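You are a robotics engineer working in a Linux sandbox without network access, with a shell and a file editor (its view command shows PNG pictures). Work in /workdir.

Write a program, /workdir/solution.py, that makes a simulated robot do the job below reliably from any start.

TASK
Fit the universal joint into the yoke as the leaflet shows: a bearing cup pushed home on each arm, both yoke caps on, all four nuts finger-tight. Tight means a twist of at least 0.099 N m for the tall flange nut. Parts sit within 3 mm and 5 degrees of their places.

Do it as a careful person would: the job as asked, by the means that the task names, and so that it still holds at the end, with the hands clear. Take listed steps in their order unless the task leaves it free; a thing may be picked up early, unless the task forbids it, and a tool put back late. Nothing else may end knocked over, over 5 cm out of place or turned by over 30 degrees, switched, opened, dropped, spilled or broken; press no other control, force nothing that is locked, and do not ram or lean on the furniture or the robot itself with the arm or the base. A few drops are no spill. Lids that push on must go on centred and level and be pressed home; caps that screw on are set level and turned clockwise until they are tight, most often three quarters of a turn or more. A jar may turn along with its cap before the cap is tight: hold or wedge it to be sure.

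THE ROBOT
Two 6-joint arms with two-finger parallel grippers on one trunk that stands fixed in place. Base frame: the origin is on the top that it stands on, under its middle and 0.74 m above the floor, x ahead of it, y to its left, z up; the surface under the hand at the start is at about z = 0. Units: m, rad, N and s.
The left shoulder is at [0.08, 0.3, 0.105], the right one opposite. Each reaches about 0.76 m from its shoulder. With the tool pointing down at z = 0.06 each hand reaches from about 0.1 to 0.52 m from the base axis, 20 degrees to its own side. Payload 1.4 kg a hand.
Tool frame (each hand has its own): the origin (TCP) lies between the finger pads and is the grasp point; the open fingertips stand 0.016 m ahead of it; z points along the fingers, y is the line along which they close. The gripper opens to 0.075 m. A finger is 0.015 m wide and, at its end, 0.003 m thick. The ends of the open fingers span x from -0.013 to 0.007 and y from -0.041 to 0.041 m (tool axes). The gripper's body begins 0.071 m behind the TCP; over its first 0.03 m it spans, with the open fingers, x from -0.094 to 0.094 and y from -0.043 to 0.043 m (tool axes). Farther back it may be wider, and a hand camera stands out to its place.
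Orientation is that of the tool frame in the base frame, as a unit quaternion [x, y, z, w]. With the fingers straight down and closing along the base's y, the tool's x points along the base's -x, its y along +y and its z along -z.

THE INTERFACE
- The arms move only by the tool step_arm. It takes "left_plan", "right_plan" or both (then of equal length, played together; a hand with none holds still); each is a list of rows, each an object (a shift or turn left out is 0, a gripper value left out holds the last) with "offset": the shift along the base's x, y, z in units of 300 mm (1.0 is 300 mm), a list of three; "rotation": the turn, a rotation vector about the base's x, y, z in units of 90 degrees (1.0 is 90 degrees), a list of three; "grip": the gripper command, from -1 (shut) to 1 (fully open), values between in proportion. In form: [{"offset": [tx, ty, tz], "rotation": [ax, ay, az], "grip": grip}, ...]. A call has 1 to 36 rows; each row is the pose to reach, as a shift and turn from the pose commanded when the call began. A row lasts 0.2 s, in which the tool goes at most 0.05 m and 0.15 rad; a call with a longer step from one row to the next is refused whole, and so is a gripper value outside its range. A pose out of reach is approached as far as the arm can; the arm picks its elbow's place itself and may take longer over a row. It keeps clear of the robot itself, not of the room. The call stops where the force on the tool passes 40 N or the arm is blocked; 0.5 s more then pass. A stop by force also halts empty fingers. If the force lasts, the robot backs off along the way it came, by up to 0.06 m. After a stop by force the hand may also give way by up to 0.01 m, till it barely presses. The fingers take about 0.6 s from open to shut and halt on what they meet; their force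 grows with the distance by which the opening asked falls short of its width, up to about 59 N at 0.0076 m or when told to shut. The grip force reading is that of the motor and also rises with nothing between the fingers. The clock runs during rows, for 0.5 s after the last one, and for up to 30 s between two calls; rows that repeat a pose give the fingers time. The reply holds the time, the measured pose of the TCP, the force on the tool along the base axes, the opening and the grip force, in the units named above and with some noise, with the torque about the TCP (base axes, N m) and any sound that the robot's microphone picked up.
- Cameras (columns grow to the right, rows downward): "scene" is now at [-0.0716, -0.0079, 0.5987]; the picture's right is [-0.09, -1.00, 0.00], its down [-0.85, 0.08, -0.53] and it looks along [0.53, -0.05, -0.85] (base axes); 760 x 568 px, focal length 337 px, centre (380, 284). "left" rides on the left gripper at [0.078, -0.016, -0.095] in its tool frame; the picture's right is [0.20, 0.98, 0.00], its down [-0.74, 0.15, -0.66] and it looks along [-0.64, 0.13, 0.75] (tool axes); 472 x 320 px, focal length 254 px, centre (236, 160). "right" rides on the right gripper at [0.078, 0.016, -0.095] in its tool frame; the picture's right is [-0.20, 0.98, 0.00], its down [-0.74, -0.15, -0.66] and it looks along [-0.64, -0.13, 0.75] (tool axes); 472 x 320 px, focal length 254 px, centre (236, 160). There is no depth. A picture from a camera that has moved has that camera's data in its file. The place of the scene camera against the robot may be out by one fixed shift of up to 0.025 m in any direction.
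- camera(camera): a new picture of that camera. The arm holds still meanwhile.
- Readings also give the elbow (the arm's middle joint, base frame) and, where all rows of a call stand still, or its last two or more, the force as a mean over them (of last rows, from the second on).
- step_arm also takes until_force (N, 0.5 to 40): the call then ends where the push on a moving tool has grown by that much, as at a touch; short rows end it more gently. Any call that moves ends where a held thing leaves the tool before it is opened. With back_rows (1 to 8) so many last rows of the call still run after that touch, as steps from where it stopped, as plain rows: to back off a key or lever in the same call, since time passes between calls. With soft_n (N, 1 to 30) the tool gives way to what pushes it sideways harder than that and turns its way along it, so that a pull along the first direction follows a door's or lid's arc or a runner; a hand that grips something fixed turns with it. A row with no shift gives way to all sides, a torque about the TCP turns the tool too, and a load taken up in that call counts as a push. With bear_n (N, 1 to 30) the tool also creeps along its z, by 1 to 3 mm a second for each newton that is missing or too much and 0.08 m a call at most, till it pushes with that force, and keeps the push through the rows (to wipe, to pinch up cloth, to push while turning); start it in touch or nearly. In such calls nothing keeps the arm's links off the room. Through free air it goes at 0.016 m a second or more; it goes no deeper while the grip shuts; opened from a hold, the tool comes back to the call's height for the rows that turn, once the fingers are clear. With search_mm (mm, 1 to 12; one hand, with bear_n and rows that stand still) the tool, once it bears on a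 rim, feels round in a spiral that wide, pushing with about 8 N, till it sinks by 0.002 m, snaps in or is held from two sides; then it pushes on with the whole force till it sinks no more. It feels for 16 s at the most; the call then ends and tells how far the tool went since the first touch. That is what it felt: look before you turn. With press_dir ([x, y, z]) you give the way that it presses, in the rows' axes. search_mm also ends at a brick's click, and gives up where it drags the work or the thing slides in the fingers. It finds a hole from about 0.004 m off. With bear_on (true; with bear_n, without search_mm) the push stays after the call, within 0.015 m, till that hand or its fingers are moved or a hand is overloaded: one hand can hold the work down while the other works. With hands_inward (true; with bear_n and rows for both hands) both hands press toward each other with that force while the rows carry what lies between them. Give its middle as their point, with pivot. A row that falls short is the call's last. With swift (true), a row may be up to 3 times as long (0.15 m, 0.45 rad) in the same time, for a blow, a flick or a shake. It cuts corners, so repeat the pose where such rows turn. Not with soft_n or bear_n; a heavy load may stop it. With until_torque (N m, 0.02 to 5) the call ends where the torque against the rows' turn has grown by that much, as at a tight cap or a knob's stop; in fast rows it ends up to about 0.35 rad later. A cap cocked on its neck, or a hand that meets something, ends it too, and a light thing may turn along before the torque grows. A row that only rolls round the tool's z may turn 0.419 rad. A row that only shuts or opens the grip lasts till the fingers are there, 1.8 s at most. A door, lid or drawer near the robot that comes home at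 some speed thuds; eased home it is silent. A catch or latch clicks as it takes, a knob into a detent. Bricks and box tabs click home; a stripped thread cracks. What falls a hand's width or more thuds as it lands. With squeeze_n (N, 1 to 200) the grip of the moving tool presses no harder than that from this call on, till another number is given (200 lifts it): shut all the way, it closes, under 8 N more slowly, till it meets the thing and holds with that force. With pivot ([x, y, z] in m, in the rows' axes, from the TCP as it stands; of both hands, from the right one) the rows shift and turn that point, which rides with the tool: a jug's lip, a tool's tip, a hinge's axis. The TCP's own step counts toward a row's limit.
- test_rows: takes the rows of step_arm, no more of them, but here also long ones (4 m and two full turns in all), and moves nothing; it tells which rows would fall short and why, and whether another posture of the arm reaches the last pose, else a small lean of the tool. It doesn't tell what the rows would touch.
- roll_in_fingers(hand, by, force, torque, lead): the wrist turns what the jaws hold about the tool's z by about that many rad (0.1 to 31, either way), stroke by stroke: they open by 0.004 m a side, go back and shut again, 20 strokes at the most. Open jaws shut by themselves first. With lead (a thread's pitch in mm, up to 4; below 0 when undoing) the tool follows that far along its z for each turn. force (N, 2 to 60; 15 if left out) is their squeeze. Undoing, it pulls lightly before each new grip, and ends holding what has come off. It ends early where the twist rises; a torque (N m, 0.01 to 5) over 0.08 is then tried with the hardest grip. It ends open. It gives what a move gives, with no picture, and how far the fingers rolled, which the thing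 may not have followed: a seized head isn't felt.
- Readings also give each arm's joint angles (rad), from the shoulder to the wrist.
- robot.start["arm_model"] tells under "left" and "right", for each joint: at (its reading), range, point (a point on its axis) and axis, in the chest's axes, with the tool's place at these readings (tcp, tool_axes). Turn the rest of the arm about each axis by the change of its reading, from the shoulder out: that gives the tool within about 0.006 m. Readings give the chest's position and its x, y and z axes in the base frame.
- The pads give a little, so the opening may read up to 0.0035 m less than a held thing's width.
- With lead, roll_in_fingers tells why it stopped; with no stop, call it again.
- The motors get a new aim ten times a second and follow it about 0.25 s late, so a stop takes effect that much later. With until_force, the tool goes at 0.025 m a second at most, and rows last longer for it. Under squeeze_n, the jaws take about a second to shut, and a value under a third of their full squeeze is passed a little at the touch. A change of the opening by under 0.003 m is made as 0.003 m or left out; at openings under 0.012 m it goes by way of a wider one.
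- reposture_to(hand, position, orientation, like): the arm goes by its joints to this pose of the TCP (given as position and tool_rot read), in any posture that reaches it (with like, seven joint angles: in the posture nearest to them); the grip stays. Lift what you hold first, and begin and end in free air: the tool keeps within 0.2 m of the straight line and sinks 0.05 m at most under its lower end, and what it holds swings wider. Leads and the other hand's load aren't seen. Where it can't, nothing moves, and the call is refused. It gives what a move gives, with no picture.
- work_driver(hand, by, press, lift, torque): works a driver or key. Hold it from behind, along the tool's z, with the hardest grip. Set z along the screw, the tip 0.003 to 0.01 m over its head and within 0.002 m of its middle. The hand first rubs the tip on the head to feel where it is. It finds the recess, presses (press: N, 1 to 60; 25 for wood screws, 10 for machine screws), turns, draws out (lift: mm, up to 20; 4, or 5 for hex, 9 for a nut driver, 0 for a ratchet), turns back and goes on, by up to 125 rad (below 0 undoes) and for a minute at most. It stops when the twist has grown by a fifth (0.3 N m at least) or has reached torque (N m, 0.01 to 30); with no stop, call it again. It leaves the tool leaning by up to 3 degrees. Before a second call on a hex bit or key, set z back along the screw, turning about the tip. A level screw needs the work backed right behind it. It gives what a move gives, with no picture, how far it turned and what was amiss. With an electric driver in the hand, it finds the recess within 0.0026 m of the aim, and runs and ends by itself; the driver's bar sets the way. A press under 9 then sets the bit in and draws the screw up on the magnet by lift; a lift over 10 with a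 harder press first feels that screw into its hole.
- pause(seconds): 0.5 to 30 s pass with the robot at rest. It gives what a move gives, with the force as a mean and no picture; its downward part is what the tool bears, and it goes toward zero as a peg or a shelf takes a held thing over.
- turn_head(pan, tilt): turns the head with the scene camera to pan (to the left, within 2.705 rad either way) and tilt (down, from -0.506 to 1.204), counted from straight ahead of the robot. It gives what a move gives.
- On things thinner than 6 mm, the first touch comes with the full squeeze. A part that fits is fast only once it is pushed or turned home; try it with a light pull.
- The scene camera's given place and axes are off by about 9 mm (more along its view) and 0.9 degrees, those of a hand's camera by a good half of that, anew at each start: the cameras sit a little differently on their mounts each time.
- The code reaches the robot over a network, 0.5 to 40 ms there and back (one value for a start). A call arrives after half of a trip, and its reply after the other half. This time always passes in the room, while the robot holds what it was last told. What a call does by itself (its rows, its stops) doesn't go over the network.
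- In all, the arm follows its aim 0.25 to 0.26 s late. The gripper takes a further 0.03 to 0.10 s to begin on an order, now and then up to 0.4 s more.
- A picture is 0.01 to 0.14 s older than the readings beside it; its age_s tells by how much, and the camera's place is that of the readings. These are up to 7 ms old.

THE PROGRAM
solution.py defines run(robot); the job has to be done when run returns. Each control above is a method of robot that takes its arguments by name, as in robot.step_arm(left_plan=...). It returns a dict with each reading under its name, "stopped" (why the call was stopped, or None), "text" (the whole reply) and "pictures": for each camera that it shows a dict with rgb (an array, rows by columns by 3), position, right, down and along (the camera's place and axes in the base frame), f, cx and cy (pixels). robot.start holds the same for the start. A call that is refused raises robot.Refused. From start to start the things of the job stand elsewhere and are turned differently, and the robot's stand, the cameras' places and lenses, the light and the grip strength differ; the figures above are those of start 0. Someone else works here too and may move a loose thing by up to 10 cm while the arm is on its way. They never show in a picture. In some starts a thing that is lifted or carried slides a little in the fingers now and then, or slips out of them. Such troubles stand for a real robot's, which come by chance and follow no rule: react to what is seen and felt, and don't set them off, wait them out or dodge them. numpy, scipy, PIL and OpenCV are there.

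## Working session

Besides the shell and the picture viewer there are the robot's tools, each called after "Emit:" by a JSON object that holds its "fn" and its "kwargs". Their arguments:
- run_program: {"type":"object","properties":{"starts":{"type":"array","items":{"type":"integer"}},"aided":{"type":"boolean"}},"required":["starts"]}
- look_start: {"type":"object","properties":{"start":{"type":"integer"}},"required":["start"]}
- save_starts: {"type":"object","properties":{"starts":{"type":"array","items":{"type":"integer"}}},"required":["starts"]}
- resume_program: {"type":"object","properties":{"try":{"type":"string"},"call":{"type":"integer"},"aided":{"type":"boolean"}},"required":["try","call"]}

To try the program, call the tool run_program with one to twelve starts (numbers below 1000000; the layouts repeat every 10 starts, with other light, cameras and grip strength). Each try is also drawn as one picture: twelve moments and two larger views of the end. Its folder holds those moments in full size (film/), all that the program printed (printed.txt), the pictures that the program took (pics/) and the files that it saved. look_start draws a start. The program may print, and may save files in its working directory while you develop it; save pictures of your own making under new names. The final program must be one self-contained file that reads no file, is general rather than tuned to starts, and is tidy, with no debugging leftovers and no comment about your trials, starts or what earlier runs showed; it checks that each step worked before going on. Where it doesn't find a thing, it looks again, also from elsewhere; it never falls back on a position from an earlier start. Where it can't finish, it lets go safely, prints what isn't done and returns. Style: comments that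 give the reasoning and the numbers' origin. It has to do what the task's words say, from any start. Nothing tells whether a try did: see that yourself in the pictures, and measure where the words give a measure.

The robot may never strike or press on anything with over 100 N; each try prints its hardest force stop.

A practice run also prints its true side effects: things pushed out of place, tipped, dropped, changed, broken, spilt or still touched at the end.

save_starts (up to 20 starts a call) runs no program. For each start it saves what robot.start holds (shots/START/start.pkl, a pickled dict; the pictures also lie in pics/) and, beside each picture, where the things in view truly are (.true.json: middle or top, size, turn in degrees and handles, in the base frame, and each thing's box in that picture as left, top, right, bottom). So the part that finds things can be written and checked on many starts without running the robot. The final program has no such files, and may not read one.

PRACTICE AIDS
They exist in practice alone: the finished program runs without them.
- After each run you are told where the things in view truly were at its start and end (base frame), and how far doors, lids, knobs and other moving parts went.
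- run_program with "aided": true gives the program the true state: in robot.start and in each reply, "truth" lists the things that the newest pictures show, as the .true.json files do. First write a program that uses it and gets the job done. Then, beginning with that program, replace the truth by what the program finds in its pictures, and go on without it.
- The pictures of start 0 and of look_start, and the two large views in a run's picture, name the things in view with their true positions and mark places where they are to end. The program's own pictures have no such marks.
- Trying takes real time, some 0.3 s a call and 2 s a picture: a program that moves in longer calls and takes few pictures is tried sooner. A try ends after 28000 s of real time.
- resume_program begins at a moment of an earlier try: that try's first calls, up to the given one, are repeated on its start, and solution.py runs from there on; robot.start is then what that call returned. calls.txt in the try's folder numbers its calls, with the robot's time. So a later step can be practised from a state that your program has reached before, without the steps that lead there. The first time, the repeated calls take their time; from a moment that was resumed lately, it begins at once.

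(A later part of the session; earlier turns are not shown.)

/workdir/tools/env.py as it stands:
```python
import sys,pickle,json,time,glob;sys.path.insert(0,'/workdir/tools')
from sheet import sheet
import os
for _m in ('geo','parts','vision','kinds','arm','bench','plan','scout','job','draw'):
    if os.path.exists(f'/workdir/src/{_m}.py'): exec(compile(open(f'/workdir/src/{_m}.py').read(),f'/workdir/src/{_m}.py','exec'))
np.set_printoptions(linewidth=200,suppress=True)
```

```bash
cd /workdir; cat src/scout.py src/dbg.py
```

```text
# ---------------------------------------------------------------- finding things

SEARCH_RADIUS = 0.55        # round the yoke; what lies farther off belongs to the next work place


class Scout:
    """Finds things: first from the head, then from close by with a hand's camera."""

    def __init__(self, robot):
        self.link = Link(robot)
        self.hands = [Hand(self.link, side) for side in ("right", "left")]
        self.busy = None            # the hand that is not parked
        self.errand = None          # that hand, and the pose it was last sent to
        self.held = None            # the part in it; its place is the part's pose in the tool's frame
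        self.visits = []            # (point, camera's place) of the close pictures of this search
        self.head_error, self.bench, self.room = np.eye(4), None, None

    # ---- from the head

    def head_picture(self, pan):
        self.link.do("turn_head", pan=pan, tilt=1.1)
        return Picture(self.link.do("camera", camera="scene")["pictures"]["scene"])

    def survey(self):
        """Find the yoke, take it to stand level on the bench, and map what is round it."""
        start = self.link.now["pictures"]
        pictures = [Picture(start["scene"]), self.head_picture(0.6), self.head_picture(-0.9)]
        for picture in pictures + [Picture(start[hand.side]) for hand in self.hands]:
            seen = find_yoke(picture)
            if seen is not None:
                break
        else:
            raise Trouble("the yoke is nowhere to be seen")
        yoke = lying_at(seen[:3, 3] * [1, 1, 0], heading(seen[:3, 0]))
        if picture in pictures:
            self.head_error = inverse(picture.told) @ yoke @ inverse(seen) @ picture.told
        self.bench = Bench(yoke)
        self.room = Room(self.hands, self.bench)
        pictures = [self.levelled(picture) for picture in pictures]
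        self.bench.find_leaflet(pictures, self.room.outline())
        self.bench.find_walls(pictures, self.room.outline())
        for picture in pictures[::-1]:
            self.bench.chart(picture)

    def levelled(self, picture):
        """A head picture with its camera put where the yoke shows it to be."""
        yoke, picture.camera = self.bench.yoke, picture.told @ self.head_error
        match = picture.fit(single(YOKE), yoke, yoke, belief([8, 8, 3], [0.2, 0.2, 1]), self.bench.assembly()[1:],
                            reaches=(8, 6, 4, 3, 2, 2))
        if match.share > 0.45:
            picture.camera = yoke @ inverse(match.place) @ picture.camera
        return picture

    def rescan(self, point):
        self.bench.chart(self.levelled(self.head_picture(float(np.clip(heading(point + 0.2 * EX), -1.2, 1.2)))))

    # ---- getting about

    def load(self):
        return self.held and (self.held.kind.shape, self.held.place)

    def carried(self, picture):
        return [(self.held.kind.shape, picture.tool @ self.held.place)] if self.held else []

    def park(self):
        if self.busy:
            self.room.travel(self.busy, self.busy.from_motors(self.busy.home), OPENING)
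        self.busy = None

    def go(self, hand, tool, width=None):
        if hand is not self.busy:
            self.park()
        self.busy, self.errand, hand.play = hand, (hand, tool), np.zeros(6)
        joints = hand.chain.solve(tool)
        if hand.margin(joints) < 0:
            raise Trouble("the place is out of reach")
        self.room.travel(hand, joints, width, self.load())

    def views(self, hand, point, *distances, without=None):
        """Poses to look at a point from, their costs, and where the camera is in each."""
        tools, costs = self.room.views(hand, point, *distances)
        eyes = (tools @ hand.mount)[:, :3, 3]
        for shape, place in self.bench.assembly(without) + self.bench.leaflet:
            costs += 3 * shape.hides(carry(inverse(place), point), carry(inverse(place), eyes), 0.002)
        way = np.abs(hand.chain.solve(tools) - hand.joints) @ [0.2, 0.1, 0.1, 0.1, 0.1, 0.15]
        return tools, costs + way + 0.5 * (hand is not self.busy) + 0.7 * (not hand.calibrated), eyes

    def calibrate(self, hand):
        """Sight the yoke from postures as unlike as may be, and fit the arm's errors to that."""
        yoke, tried, sightings, pictures = self.bench.yoke, [], [], []
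        other = self.hands[hand is self.hands[0]]
        while len(sightings) < 6 and len(tried) < 12:
            tools, costs, _ = self.views(hand, carry(yoke, 0.056 * EZ), (0.2, 0.24, 0.29))
            if not len(tools):
                break
            joints = hand.chain.solve(tools)
            if tried:
                apart = np.linalg.norm((joints[:, None] - tried) * [2, 1, 1, 1, 1, 0.3], axis=-1)
                costs = 0.4 * costs - apart.min(1)
            tried.append(joints[costs.argmin()])
            self.go(hand, tools[costs.argmin()], OPENING)
            picture = hand.look(mend_mount=len(tried) < 4)
            match = sight_yoke(picture, yoke, self.bench.assembly()[1:], rough=len(sightings) < 3)
            if match.share > 0.5:
                sightings.append((picture.motors, inverse(picture.camera) @ match.place))
                picture.camera = yoke @ inverse(sightings[-1][1])
                pictures.append(picture)
                misses = hand.calibrate(yoke, sightings, other if other.calibrated else None)
        if len(sightings) < 3 or np.median(misses) > 2 * MM:
            raise Trouble(f"the {hand.side} hand gets no clear sight of the yoke")
        hand.calibrated = True
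        if not other.calibrated:
            other.chain.base = other.told_base + hand.chain.base - hand.told_base
        for picture in pictures:
            self.bench.chart(picture)

    def look(self, hand):
        """A hand's picture, tied to the yoke where enough of that shows from close by."""
        picture, yoke = hand.look(), self.bench.yoke
        if size(picture.camera[:3, 3] - yoke[:3, 3]) < 0.33:
            match = sight_yoke(picture, yoke, self.bench.assembly()[1:] + self.carried(picture))
            if match.share > 0.4 and match.count > 100:
                hand.correct(picture, yoke, match.place)
        return picture

    def visit(self, point, without=None, across=None):
        """A close picture of a point from a side that is new, and across a direction; None if no hand gets there."""
        options = []
        for hand in self.hands:
            tools, costs, eyes = self.views(hand, point, without=without)
            for before, eye in self.visits:
                costs += 2 * (size(before - point) < 0.04) * np.exp(-((eyes - eye) ** 2).sum(1) / 0.1 ** 2)
            if across is not None:
                costs += 3 * (unit(eyes - point) @ across) ** 2
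            options += [Choice(cost, hand, place=tool) for cost, tool in zip(costs, tools)]
        best = cheapest(options)
        if best.hand and not best.hand.calibrated:
            self.calibrate(best.hand)
            return self.visit(point, without, across)
        self.visits.append((point, (best.place @ best.hand.mount)[:3, 3] if best.hand else point))
        if best.hand is None:
            return None
        self.go(best.hand, best.place, OPENING)
        return self.look(best.hand)

    # ---- searching

    def doubt(self, points):
        """What speaks against looking at each point: its distance from the yoke, and earlier looks."""
        away = np.linalg.norm(points[..., :2] - self.bench.yoke[:2, 3], axis=-1)
        before = sum(np.exp(-((points - point)[..., :2] ** 2).sum(-1) / 0.03 ** 2) for point, _ in self.visits)
        return np.where(away < SEARCH_RADIUS, 1.5 * away + 1.5 * before, np.inf)

    def find(self, kind, hint):
        """A loose part of this kind. The likeliest blobs come first, then a look from the head, then what was hidden."""
        bench, self.visits = self.bench, []
        for attempt in range(30):
            known = [thing for thing in bench.loose if thing.kind is kind]
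            if known:
                return min(known, key=lambda thing: size(thing.place[:3, 3] - hint))
            if attempt % 4 == 2:
                self.rescan(hint)
            if attempt == 18:
                bench.forget(bench.yoke[:3, 3], SEARCH_RADIUS)
            glimpses = [(misfit + self.doubt(point), point) for point, misfit in bench.glimpses(kind)]
            cost, point = min(glimpses, key=lambda entry: entry[0], default=(np.inf, None))
            if cost > 1.9 + 0.1 * attempt:
                hidden = bench.hiding_places()
                if not len(hidden):
                    continue
                point = hidden[np.argmin(self.doubt(hidden) + 3 * np.linalg.norm(hidden - hint, axis=1))]
            picture = self.visit(point)
            if picture is not None:
                self.take_in(picture, point)
        raise Trouble(f"no {kind.name} is to be found")

    def take_in(self, picture, point):
        """Chart a close picture and name the blob that is nearest to the point."""
        self.bench.chart(picture)
        blobs = [middle for middle, _ in self.bench.glimpses(NUTS) if size((middle - point)[:2]) < 0.04]
        thing = self.bench.identify(picture, min(blobs, key=lambda middle: size(middle - point), default=point))
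        if thing:
            self.bench.enter(thing)


# ---- development only: logs, overlays, checkpoints
import time as _time, traceback as _tb, builtins as _bi
class _P(_pk.Pickler):
    def persistent_id(s,o):
        if o is s.robot: return ('robot',)
        if isinstance(o,type) and globals().get(o.__name__) is o and o.__module__==__name__: return ('g',o.__name__)
        if isinstance(o,(Shape,Kind)):
            for k in ('YOKE','SPIDER','CUP','CAP','NUT','CRADLE','LEAFLET','SPIDERS','CUPS','CAPS','NUTS'):
                if globals()[k] is o: return ('g',k)
            for k,v in FINGERS.items():
                if v is o: return ('f',k)
class _U(_pk.Unpickler):
    def persistent_load(s,i): return s.robot if i[0]=='robot' else globals()[i[1]] if i[0]=='g' else FINGERS[i[1]]
CALLS=[0];_F=[None];_T0=_time.time();_cur=[None]
_out=open('log.txt','w')
def log(*a): _bi.print(f'[{CALLS[0]}]',*a,file=_out,flush=True)
def print(*a): log('PRINT',*a); _bi.print(*a)
def keep(f):
    import gzip
    pl,f.planner=f.planner,None; pics=f.link.now.pop('pictures',None); cells=f.bench.cells; f.bench.cells=None; lay=f.bench.layers; f.bench.layers=None
    with gzip.open(f'ck_{CALLS[0]:04d}.pkl','wb') as o:
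        p=_P(o);p.robot=f.link.robot;p.dump((CALLS[0],f))
    f.planner=pl; f.bench.cells=cells; f.bench.layers=lay
    if pics: f.link.now['pictures']=pics
def restore(path,robot):
    import gzip
    with gzip.open(path,'rb') as o:
        u=_U(o);u.robot=robot;CALLS[0],f=u.load()
    f.bench.cells=Bench(f.bench.yoke).cells; f.bench.refresh(); _F[0]=f
    return f
def _name(sh): return next((k for k in ('YOKE','SPIDER','CUP','CAP','NUT') if globals()[k] is sh),'fingers')
def _flush():
    c=_cur[0]
    if c is None: return
    n,pic,rgb,fits,tag=c; _cur[0]=None
    items=[(sh,pic.camera@T) for sh,(T,m) in fits.items()]
    im=draw(pic,items,2,rgb=rgb); cv2.putText(im,f'{n} {tag} '+' '.join(f'{_name(sh)[:3]}{m.share:.2f}' for sh,(T,m) in fits.items()),(3,20),0,0.8,(255,255,0),2)
    cv2.imwrite(f'd{n:04d}.jpg',im[:,:,::-1],[1,88])
_do=Link.do;_tag=['']
def _logged(self,control,**k):
    r=_do(self,control,**k);CALLS[0]+=1
    if control=='camera': self.rgb=r['pictures'][k['camera']]['rgb']
    else:
        extra=[l for l in r['text'].split('\n') if l and not l.startswith(('left_','right_','chest','head','t:','left joints allow','right joints allow'))]
        if extra or r['stopped']: log('   ',control,r['stopped'],extra)
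    return r
Link.do=_logged
_look=Hand.look
def _look2(self,*a,**k):
    _flush(); pic=_look(self,*a,**k); _cur[0]=(CALLS[0],pic,self.link.rgb,{},self.side[0]+' '+_tag[0])
    with open(f'p{CALLS[0]:04d}.pkl','wb') as o: _pk.dump(dict(side=self.side,camera=pic.camera,tool=pic.tool,mount=self.mount,width=self.width,tint=pic.bench_tint,truth=self.link.now.get('truth')),o)
    return pic
Hand.look=_look2
_fit=Picture.fit
def _fit2(self,pieces,start,expected,*a,**k):
    m=_fit(self,pieces,start,expected,*a,**k); c=_cur[0]
    if c and c[1] is self and len(pieces)==1:
        sh=pieces[0][0]
        if sh not in c[3] or m.share>c[3][sh][1].share: c[3][sh]=(inverse(self.camera)@m.place,m)
        if _tag[0]!='take_in' or sh is YOKE:
            e=AXIS if sh is YOKE else np.eye(4)
            if not(sh is YOKE and _tag[0]=='calibrate'): log(f'      fit {_name(sh)} {m.share:.2f} n{m.count}',g6(expected@e,m.place@e))
    return m
Picture.fit=_fit2
_LAY={0:(0.225,-0.12),1:(0.225,-0.12),2:(0.274,-0.095),3:(0.227,-0.193),4:(0.275,-0.043),5:(0.275,-0.043),7:(0.275,-0.043),8:(0.275,-0.043),6:(0.225,-0.195),9:(0.275,-0.145)}
def _shift(f):
    y=f.bench.yoke[:2,3]; return np.r_[y-min(map(np.array,_LAY.values()),key=lambda p:size(p-y)),0]
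def true_near(f,name,p):
    ts=[t for t in f.link.now.get('truth') or [] if t['name'].endswith(name)]
    if not ts: return ''
    t=min(ts,key=lambda t:size(t['centre']+_shift(f)-p))
    return f"truth {fmt((t['centre']+_shift(f)-p)*1e3,0)} y{t['yaw']} t{t['tilt']}"
def yo(T): return p6(inverse(_F[0].bench.yoke)@T)
def _d(x):
    if isinstance(x,Hand): return x.side
    if isinstance(x,Goal): return x.name
    if isinstance(x,Kind): return x.name
    if isinstance(x,Thing): return f'{x.kind.name}{p6(x.place)} '+true_near(_F[0],x.kind.name,x.place[:3,3])
    if isinstance(x,Choice): return f'Choice({x.cost:.1f} {x.hand and x.hand.side} w={x.width} short={x.short} '+(f'grasp{p6(x.grasp)}' if x.grasp is not None else '')+(f' place{p6(x.place)}' if x.place is not None else '')+')'
    if isinstance(x,np.ndarray): return p6(x) if x.shape==(4,4) else fmt(x*1e3) if x.size<=12 else 'array'
    if isinstance(x,float): return f'{x:.4f}'
    return '' if isinstance(x,(Picture,list)) or x is None else str(x)
def trace(cls,name,tag=False,after=None,before=None,args=True):
    old=getattr(cls,name)
    def new(self,*a,**k):
        t=_time.process_time(); was=_tag[0]
        if before: before(self,*a)
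        if tag: _tag[0]=name; log(f'> {name}',*map(_d,a),f't={_F[0].link.now["t"]} real={_time.time()-_T0:.0f}')
        try: r=old(self,*a,**k)
        finally: _tag[0]=was
        if not tag: log(f'   {name}',*(map(_d,a) if args else ()),'->',_d(r),f'({_time.process_time()-t:.1f}s)',after(self,r,*a) if after else '')
        elif after: log(f'< {name}',after(self,r,*a))
        return r
    setattr(cls,name,new)
def _state(h,*a): return f'at{p6(h.place)} w={h.width*1e3:.1f} g={h.reading("gripper_force")} F={h.reading("ft_force")} M={h.reading("torque")}'
def _map(f,*a): cv2.imwrite(f'm{CALLS[0]:04d}.png',mapimg(f.bench)[0:660,50:950,::-1]); return ''
for _n in ('pick','put','finish'): trace(Fitter,_n,True,before=lambda f,*a:keep(f))
for _n in ('insert','put_down','push','screw','check','visit','rescan','park'): trace(Fitter,_n,True)
trace(Fitter,'survey',True,after=lambda f,r:_map(f)+p6(f.bench.yoke)+' leaflet '+' '.join(p6(T) for _,T in f.bench.leaflet))
trace(Fitter,'take_in',True,after=_map)
trace(Fitter,'calibrate',True,after=lambda f,r,h:_map(f)+f'errors {fmt(h.errors/DEG)} base {fmt((h.chain.base-h.told_base)*1e3)} true {fmt(_shift(f)*1e3)} mount {g6(h.told_mount,h.mount)} {h.mount_share:.2f}')
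trace(Hand,'calibrate',args=False)
trace(Bench,'identify');trace(Planner,'pick');trace(Planner,'put');trace(Fitter,'find');trace(Fitter,'stroke')
trace(Fitter,'relocate',args=False,after=lambda f,r,pic,t,*a:true_near(f,t.kind.name,r[:3,3]))
trace(Fitter,'watch',args=False,after=lambda f,r,h:f'held{p6(f.held.place)} in yoke{yo(r.tool@f.held.place)} '+true_near(f,f.held.kind.name,(r.tool@f.held.place)[:3,3]))
trace(Fitter,'measure',args=False,after=lambda f,r,pic,g,*a:f'{r.share:.2f} n{r.count} in yoke{yo(r.place)} '+true_near(f,g.kind.name,r.place[:3,3]))
trace(Hand,'glide',args=False,after=lambda h,r,*a:f'miss{g6(a[-1],h.place)} '+_state(h))
trace(Hand,'open_to',after=_state);trace(Hand,'press',args=False,after=lambda h,r,*a:f'miss{g6(a[0],h.place)} '+_state(h))
trace(Room,'travel',args=False,after=lambda s,r,h,q,*a:f'{h.side} miss{g6(h.chain.tool(q),h.place)} q={fmt(h.joints/DEG,0)}')
_run0=Hand.run
def _run2(h,*a,**k):
    q=h.joints; r=_run0(h,*a,**k)
    if 'until_torque' in k: log(f'   turn {r} by {(h.joints[5]-q[5])/DEG:.0f}',_state(h))
    return r
Hand.run=_run2
_init=Fitter.__init__
def _init2(f,robot):
    if RESUME: f.__dict__.update(restore(RESUME,robot).__dict__); f.link.now.update(robot.start)
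    else: _init(f,robot)
    _F[0]=f
Fitter.__init__=_init2
_achieve=Fitter.achieve
def _achieve2(f,g):
    if f.goals.index(g)>=UNTIL: raise Trouble('enough')
    _achieve(f,g)
Fitter.achieve=_achieve2
_run=run
def run(robot):
    try: _run(robot)
    except Exception: print(_tb.format_exc())
    _flush(); log('end t',_F[0].link.now['t'],f'real {_time.time()-_T0:.0f} cpu {_time.process_time():.0f}')
```

```bash
cd /workdir; cat src/job.py; cat tools/x.sh; cat tools/ds.py; cat tools/lib.py
```

```text
# ---------------------------------------------------------------- the job

SQUEEZE = 35                # N to carry a part with
NUT_HOME = 91.5 * MM        # the height of a nut's middle when it is down on the cap
TIGHT = 0.15                # N m at which a stroke stops: half as much again as the task asks


def plan_of_work(yoke):
    """The leaflet's steps: the spider, the cups in the saddles, the free cups, the caps, the nuts crosswise."""
    centre = yoke @ AXIS
    yield Goal("the spider", SPIDERS, centre, EZ, lead=15, catch=2, shorts=[0])
    for k, arm in zip((0, 2, 1, 3), ("first saddle", "second saddle", "first free arm", "second free arm")):
        seat = centre @ spin(k * 90 * DEG * EZ) @ lying_at(32.3 * MM * EX, math.pi)
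        yield Goal(f"the cup of the {arm}", CUPS, seat, -EX, lead=20, catch=12, shorts=[0, 3, 6, 9])
    for side, name in ((1, "first"), (-1, "second")):
        seat = centre @ lying_at(np.array([side * STUD_X, 0, CAP_HEIGHT / 2]) * MM, math.pi / 2)
        yield Goal(f"the {name} cap", CAPS, seat, EZ, lead=35, catch=27, shorts=[0, 3, 6])
    for a, b, name in ((1, 1, "first"), (-1, -1, "second"), (1, -1, "third"), (-1, 1, "fourth")):
        seat = yoke @ pose(np.array([a * STUD_X, b * STUD_Y, STUD_TOP + 2]) * MM)      # where its thread takes
        yield Goal(f"the {name} nut", NUTS, seat, EZ, lead=8, catch=2, shorts=[0])


class Fitter(Scout):
    """Brings the parts to their places."""

    def __init__(self, robot):
        super().__init__(robot)
        self.goals, self.planner, self.hint = [], None, None

    # ---- measuring

    def seat(self, goal):
        """A cup's place follows the spider, which has a millimetre of play; in a saddle it follows half way."""
        if goal.kind is not CUPS:
            return goal.seat
        spider = self.goals[0]
        on_arm = spider.thing.place @ inverse(spider.seat) @ goal.seat
        in_saddle = abs(goal.seat[:3, 0] @ self.bench.yoke[:3, 0]) > 0.5
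        place = goal.seat[:3, 3] + (on_arm - goal.seat)[:3, 3] * [1, 1, 0] * (0.5 if in_saddle else 1.0) + 0.3 * MM * EZ
        return pose(place, goal.seat[:3, :3] if in_saddle else lying_at(place, heading(on_arm[:3, 0]))[:3, :3])

    def way_out(self, goal):
        return self.seat(goal)[:3, :3] @ goal.way_out

    def standing_out(self, goal, place):
        return float((place - self.seat(goal))[:3, 3] @ self.way_out(goal))

    def measure(self, picture, goal, distances):
        """The best match of a part that is on its way in, about so far from its seat."""
        seat, along = self.seat(goal), np.abs(goal.way_out)
        firmness = belief(0.7 + 4 * along, 1.5 + 10 * along * (goal.kind is NUTS), seat[:3, :3])
        others = self.bench.assembly(goal.thing) + self.carried(picture)
        turns = (-20, 0, 20) if goal.kind is NUTS else (0,)
        starts = [seat @ pose(goal.way_out * distance) @ spin(angle * DEG * EZ) for distance in distances for angle in turns]
        starts = [start for _, start in picture.search(single(goal.kind.shape), starts, 2, others)[:3]] or starts[:1]
        return max((picture.fit(single(goal.kind.shape), start, start, firmness, others, reaches=(3, 2, 2)) for start in starts),
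                   key=lambda match: match.share)

    def follow_spider(self, picture):
        spider = self.goals[0]
        match = picture.fit(single(SPIDER), spider.thing.place, spider.seat, belief([1, 1, 0.3], [0.5, 0.5, 3]),
                            self.bench.assembly(spider.thing) + self.carried(picture))
        if match.share > 0.45 and match.count > 50:
            spider.thing.place = match.place

    def check(self, goal):
        """Look where the part truly is; gives how far it stands out. One that is not there is to be found anew."""
        self.visits, seat = [], self.seat(goal)
        for _ in range(3):
            picture = self.visit(seat[:3, 3] + 0.012 * EZ, goal.thing, self.way_out(goal))
            if picture is None:
                break
            if goal.kind is CUPS:
                self.follow_spider(picture)
            lowest = NUT_HOME - seat[2, 3] if goal.kind is NUTS else 0
            match = self.measure(picture, goal, np.arange(lowest, goal.lead, 1.5 * MM))
            if match.share > 0.5 and match.count > 25:
                goal.thing.place = match.place
                return self.standing_out(goal, match.place)
        self.bench.fitted.remove(goal.thing)
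        goal.thing, goal.done = None, False
        self.lose_track(seat[:3, 3])
        raise Trouble(f"{goal.name} is not in its place")

    def relocate(self, picture, thing, radius):
        """A loose part's pose, if it lies within so many metres of where it was."""
        pieces, others = single(thing.kind.shape), self.bench.assembly()
        turned = [nudged(thing.place, np.r_[0, 0, 0, 0, 0, angle * DEG]) for angle in (-8, 0, 8)]
        pixels = int(radius * picture.f / size((thing.place - picture.camera)[:3, 3]))
        for _, start in picture.search(pieces, turned, pixels, others)[:1]:
            match = picture.fit(pieces, start, start, belief([5, 5, 1], [0.5, 0.5, 10]), others)
            if match.share > 0.5:
                return match.place
        self.bench.loose.remove(thing)
        self.lose_track(thing.place[:3, 3])
        self.bench.chart(picture)
        raise Trouble(f"the {thing.kind.name} is no longer where it was")

    def lose_track(self, point):
        self.hint = point * [1, 1, 0]
        self.bench.forget(point, 0.14)      # someone may have moved it by 0.1 m

    def watch(self, hand):
        """A picture with a part in the hand: is it still there, and has it slid?"""
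        picture, held = self.look(hand), self.held
        if hand.width > 0.006:
            pieces, expected, others = single(held.kind.shape), picture.tool @ held.place, self.bench.assembly()
            firmness = belief([2, 0.5, 2], [2, 6, 2], picture.tool[:3, :3])
            match = picture.fit(pieces, expected, expected, firmness, others, reaches=(5, 4, 3, 2, 2))
            if match.share < 0.6:
                starts = [nudged(expected, np.r_[picture.tool[:3, 2] * z, picture.tool[:3, 1] * angle * DEG])
                          for z in (-0.004, 0, 0.004, 0.008) for angle in range(-60, 61, 10)]
                matches = [picture.fit(pieces, start, start, firmness, others)
                           for _, start in picture.search(pieces, starts, 10, others, level=False)[:4]]
                match = max([match] + [other for other in matches if other.share > match.share + 0.08],
                            key=lambda one: one.share)
            if match.share > 0.3:
                held.place = inverse(picture.tool) @ match.place
            return picture
        self.held = None
        self.lose_track(hand.place[:3, 3])
        raise Trouble(f"the {held.kind.name} has slipped out of the fingers")

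    # ---- taking and putting

    def withdraw(self, hand, distance=0.025):
        """Out along the fingers as far as the arm lets it, and a little up."""
        place = hand.chain.tool(hand.aimed())
        for share in (1, 0.5):
            away = pose(0.003 * EZ) @ place @ pose(-share * distance * EZ)
            if hand.margin(hand.chain.solve(away)) > 0:
                hand.glide(away, pressing=True, rest=1)
                return

    def pick(self, goal):
        thing = self.find(goal.kind, self.hint)
        choice = self.planner.pick(thing)
        hand, planned = choice.hand, thing.place
        if not np.isfinite(choice.cost):
            self.bench.loose.remove(thing)
            self.lose_track(thing.place[:3, 3])
            raise Trouble(f"there is no way to take the {thing.kind.name}")
        if not hand.calibrated:
            self.planner = None
            return self.calibrate(hand)
        self.go(hand, HOVER @ thing.place @ choice.grasp, min(choice.width + SPARE, OPENING))
        place = self.relocate(self.look(hand), thing, 0.02)
        thing.place = settled(place, thing.place)
        if size(gap(planned, place) * [1, 1, 1, 0.03, 0.03, 0.03]) > 0.008:
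            return self.bench.clear_round(thing)        # the grasp is to be chosen anew
        for height in (0.012, 0, 0, 0):
            if hand.glide(pose(height * EZ) @ place @ choice.grasp, pace=0.01):
                self.withdraw(hand)
                raise Trouble("the fingers met something")
            place = self.relocate(self.look(hand), thing, 0.005)
            thing.place = settled(place, thing.place)
            if height == 0 and size(gap(place @ choice.grasp, hand.place)[:3]) < 1.0 * MM:
                break
        self.grip(hand, thing, choice.width)
        self.held = Thing(thing.kind, inverse(hand.place) @ place)
        self.held.place[1, 3] = inverse(choice.grasp)[1, 3]     # the pads have centred it
        self.bench.loose.remove(thing)
        hand.glide(HOVER @ hand.place, pace=0.008)
        self.watch(hand)

    def grip(self, hand, thing, width):
        """The pads give by 0.3 to 1 mm. A wider reading means that they hold more, such as a cup's cradle."""
        hand.open_to(0, squeeze_n=SQUEEZE)
        if not -3.5 * MM < hand.width - width < (0 if thing.kind is CUPS else 2.2 * MM):
            hand.open_to(min(width + SPARE, OPENING))
            self.withdraw(hand)
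            raise Trouble(f"the fingers did not close on the {thing.kind.name} as they should")

    def let_go(self, hand, spare):
        thing = Thing(self.held.kind, hand.place @ self.held.place)
        hand.open_to(min(hand.width + spare + MM, OPENING))
        self.held = None
        self.withdraw(hand)
        return thing

    def put(self, goal):
        hand = self.busy
        choice = self.planner.put(hand, inverse(self.held.place), hand.width + MM)
        if not np.isfinite(choice.cost):
            raise Trouble(f"there is no way to put the {goal.kind.name} in")
        if choice.short is None:
            self.put_down(hand, choice.place)
        else:
            self.insert(goal, hand, choice)

    def has_slid(self, planned):
        return size(gap(planned, self.held.place) * [1, 1, 1, 0.025, 0.025, 0.025]) > 0.003

    def put_down(self, hand, place):
        planned, shape = self.held.place, self.held.kind.shape
        self.go(hand, HOVER @ place @ inverse(planned))
        self.watch(hand)
        if self.has_slid(planned):
            return
        lowest = carry(place, shape.corners)[:, 2].min()
        for height in (0.006, -1.5 * MM):       # a little into the bench, so that it is sure to be down
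            hand.glide(pose((height - lowest) * EZ) @ place @ inverse(self.held.place), pace=0.008)
        thing = self.let_go(hand, SPARE)
        thing.place = thing.kind.at_rest(thing.place)
        self.bench.enter(thing)
        self.hint = thing.place[:3, 3]

    def insert(self, goal, hand, choice):
        """Line the part up by sight just outside its place, and move it in. If it meets a rim, try a little aside."""
        def tool(distance, aside=np.zeros(3)):
            return pose(self.way_out(goal) * distance + aside) @ self.seat(goal) @ choice.place @ inverse(self.held.place)

        def sighted():
            picture = self.watch(hand)
            if goal.kind is CUPS:
                self.follow_spider(picture)
            return picture.tool

        planned, out = self.held.place, self.way_out(goal)
        self.go(hand, tool(goal.lead + 0.008))
        sighted()
        for aside in [np.zeros(3), *circle((0, 0, 0), out, 0.8 * MM, 4)]:
            for distance in (0.003, 0, 0, 0):
                if self.has_slid(planned):
                    return
                hand.glide(tool(goal.lead + distance, aside), pace=0.008)
                miss = gap(sighted(), tool(goal.lead, aside))
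                if distance == 0 and size(np.cross(miss[:3], out)) < 0.6 * MM and size(np.cross(miss[3:], out)) < 1.5 * DEG:
                    break
            hand.glide(tool(goal.catch - 2.5 * MM, aside), pace=0.004)
            if self.standing_out(goal, sighted() @ self.held.place) < goal.catch:
                break
            hand.glide(tool(goal.lead + 0.005), pace=0.008, pressing=True)
            sighted()
        else:
            raise Trouble(f"{goal.name} does not go in")
        if choice.short + 1.5 * MM < goal.catch:
            hand.glide(tool(choice.short - MM, aside), pace=0.004, pressing=True)
        goal.thing = self.let_go(hand, SLACK)
        goal.thing.place = goal.thing.place @ inverse(choice.place)
        self.bench.fitted.append(goal.thing)

    # ---- bringing home

    def push(self, goal, force):
        """Push the part in with the tips of the shut fingers."""
        out, seat = self.way_out(goal), self.seat(goal)
        face = seat @ pose(goal.way_out * (goal.kind.shape.corners @ goal.way_out).max(),
                           turn(np.cross(goal.way_out, EX) * math.pi / 2))
        back = pose(out * (max(self.standing_out(goal, goal.thing.place), 0) + 0.005))
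        ends = face @ PUSHES.poses
        best = cheapest(Choice(cost + 0.5 * (hand is not self.busy) + 2 * (not hand.calibrated), hand, place=end)
                        for hand in self.hands
                        for cost, end in zip(self.room.risk(hand, np.array([ends, back @ ends]), 0.0, goal.thing).max(0), ends))
        hand = best.hand
        if not np.isfinite(best.cost):
            raise Trouble(f"the fingers can't get behind {goal.name}")
        if not hand.calibrated:
            return self.calibrate(hand)
        self.go(hand, pose(out * 0.004) @ back @ best.place, 0.0)
        self.look(hand)
        hand.glide(back @ best.place)
        if not hand.glide(best.place, pace=0.003, rest=0, pressing=True):
            hand.press(best.place, -out * force)
        hand.glide(back @ best.place, pace=0.005, rest=0, pressing=True)
        goal.pushes += 1
        goal.thing.place = seat

    def stroke(self, hand, nut):
        """The cost, the start and the length (rad) of the longest clear clockwise stroke from a grip on two flats."""
        upright = pose((FINGER_SKIN[0, 2] - 3.2 * MM + 1.5 * MM) * EZ, hanging(0))
        angles = np.arange(-12, 36) * 15 * DEG
        tools = np.array([nut.place @ spin(-angle * EZ) @ upright for angle in angles])
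        risks = self.room.risk(hand, tools, 0.022, nut)
        best = Choice(np.inf)
        for first in range(0, 24, 4):
            for last in range(first + 3, first + 16):
                cost = 0.3 * risks[first:last + 1].max() + 6 / (last - first)
                if cost < best.cost:
                    best = Choice(cost, hand, place=tools[first], short=angles[last] - angles[first])
        return best

    def screw(self, goal):
        """Turn the nut down stroke by stroke. It is tight when it is down and twice refuses the torque."""
        nut, refusals = goal.thing, 0
        nut.place = lying_at([*goal.seat[:2, 3], nut.place[2, 3]], heading(nut.place[:3, 0]))
        hand = min(self.hands, key=lambda hand: self.stroke(hand, nut).cost + (not hand.calibrated))
        stroke = self.stroke(hand, nut)
        if not np.isfinite(stroke.cost):
            raise Trouble(f"no hand can turn {goal.name}")
        if not hand.calibrated:
            return self.calibrate(hand)
        self.go(hand, pose(0.018 * EZ) @ stroke.place, 0.022)
        heights = []
        for count in range(24):
            picture = self.look(hand)
            match = picture.fit(single(NUT), nut.place, nut.place, belief([0.7, 0.7, 1.5], [1, 1, 10]), self.bench.assembly(nut))
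            if match.share > 0.4:
                nut.place = lying_at([*goal.seat[:2, 3], match.place[2, 3]], heading(match.place[:3, 0]))
            heights.append(nut.place[2, 3])
            if refusals >= 2 or (len(heights) > 6 and heights[-6] - heights[-1] < 1.0 * MM):
                break
            stroke = self.stroke(hand, nut)
            near_home = heights[-1] < NUT_HOME + 2 * MM
            hand.glide(stroke.place, pace=0.008)
            if count == 0:
                self.look(hand)
                hand.glide(stroke.place)
            hand.open_to(0, squeeze_n=20)
            before = hand.joints
            down = pose(-(0.8 * MM + stroke.short / (2 * math.pi) * 1.25 * MM) * EZ)
            end = down @ stroke.place @ spin(stroke.short * EZ)
            path = [hand.chain.solve(nudged(stroke.place, share * np.r_[end[:3, 3] - stroke.place[:3, 3], -stroke.short * EZ]))
                    for share in (0.25, 0.5, 0.75, 1, 1)]
            ending = hand.run(path, pressing=True, until_torque=TIGHT, swift=not near_home)
            turned = abs(hand.joints[5] - before[5])
            nut.place = lying_at(nut.place[:3, 3] - turned / (2 * math.pi) * 1.25 * MM * EZ, heading(nut.place[:3, 0]) - turned)
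            refusals = refusals + 1 if ending and "torque" in ending and (refusals == 0 or turned < 25 * DEG) else 0
            hand.open_to(0.022)
            hand.run([hand.chain.solve(self.stroke(hand, nut).place)] * 2, pressing=True, swift=True)
        self.withdraw(hand, 0.02)
        if refusals < 2 or heights[-1] > NUT_HOME + 1.3 * MM:
            raise Trouble(f"{goal.name} does not go down")

    def finish(self, goal):
        out = self.check(goal)
        if goal.kind is NUTS:
            self.screw(goal)
            goal.done = True
        elif out < 1.5 * MM and (goal.pushes or goal.kind is not CUPS):
            goal.done = True
        elif goal.pushes < 4:
            self.push(goal, 8 + 5 * goal.pushes)
        else:
            raise Trouble(f"{goal.name} does not go home")

    # ---- the whole

    def achieve(self, goal):
        """Each step goes by what is in the hand and in the yoke, so after a trouble the work goes on from there."""
        self.planner, self.hint, self.room.failures = None, self.bench.yoke[:3, 3], []
        troubles = 0
        for _ in range(60):
            try:
                if goal.done:
                    return
                if goal.thing:
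                    self.finish(goal)
                    continue
                self.planner = self.planner or Planner(self.room, goal, self.seat(goal))
                (self.put if self.held else self.pick)(goal)
            except Trouble as trouble:
                print(f"Working on {goal.name}: {trouble}.")
                troubles += 1
                if troubles > 12:
                    raise
                self.planner = None
                if self.errand:
                    self.room.failures.append(self.errand)
        raise Trouble(f"{goal.name} takes too many steps")

    def work(self):
        if self.bench is None:
            self.survey()
            self.goals = list(plan_of_work(self.bench.yoke))
        for goal in self.goals:
            self.achieve(goal)

    def leave(self):
        if self.held:
            self.let_go(self.busy, SPARE)
        self.park()


def run(robot):
    fitter = Fitter(robot)
    for part in (fitter.work, fitter.leave):
        try:
            part()
        except Trouble as trouble:
            print(f"Stopped: {trouble}.")
    missing = [goal.name for goal in fitter.goals if not goal.done] if fitter.goals else ["all of it"]
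    print("Not done: " + ", ".join(missing) + "." if missing else "The joint is fitted and the nuts are tight.")
#!/bin/bash
# x.sh [until] [checkpoint] -> development build ; x.sh final -> clean build
cd /workdir; M="src/geo.py src/parts.py src/vision.py src/kinds.py src/arm.py src/bench.py src/plan.py src/scout.py src/job.py"
if [ "$1" = final ]; then tools/mk.sh $M; exit; fi
echo -e "\nUNTIL=${1:-99};RESUME='${2:+/workdir/$2}'" > v/cfg.py
tools/mk.sh $M src/draw.py v/cfg.py src/dbg.py $3
import sys,glob,cv2
sys.path.insert(0,'/workdir/tools');from sheet import sheet
# ds.py run 'lo-hi,n,...' cols scale [crop]
d=glob.glob(f'/workdir/runs/{int(sys.argv[1]):03d}_*')[0]
fs=[]
for part in sys.argv[2].split(','):
    lo,hi=(part.split('-')*2)[:2] if '-' not in part else part.split('-')
    fs+=[f for f in sorted(glob.glob(d+'/d[0-9]*.jpg')) if int(lo)<=int(f.split('/')[-1][1:5])<=int(hi)]
ims=[cv2.imread(f)[:,:,::-1] for f in fs]
lab=None
if len(sys.argv)>5:
    c=eval(sys.argv[5]);ims=[i[c[1]:c[3],c[0]:c[2]] for i in ims];lab=[f.split('/')[-1][1:-4] for f in fs]
sheet(ims,'/workdir/v/a.png',int(sys.argv[3]),float(sys.argv[4]),lab);print(len(ims))
exec(open('/workdir/tools/env.py').read())
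from PIL import Image
def rundir(n): return glob.glob(f'/workdir/runs/{int(n):03d}_*')[0]
def shot(d,n,side=None):
    f=glob.glob(f'{d}/pics/{n:03d}_{side or "*"}.png')[0]; j=json.load(open(f[:-4]+'.json')); j['rgb']=np.array(Image.open(f).convert('RGB')); return j
def handpic(d,n):
    m=pickle.load(open(f'{d}/p{n:04d}.pkl','rb')); p=Picture(shot(d,n,m['side']),m['tint']); p.camera=m['camera']; p.tool=m['tool']
    p.in_front=[(FINGERS[s],inverse(m['mount'])@pose(s*m['width']/2*EY)) for s in (1,-1)]; p.meta=m; return p
import gzip
class _R: Refused=KeyError
class _U(pickle.Unpickler):
    def persistent_load(s,i): return _R() if i[0]=='robot' else globals()[i[1]] if i[0]=='g' else FINGERS[i[1]]
def ck(d,n):
    _,f=_U(gzip.open(f'{d}/ck_{n:04d}.pkl')).load(); f.bench.cells=Bench(f.bench.yoke).cells; f.bench.refresh(); return f
```

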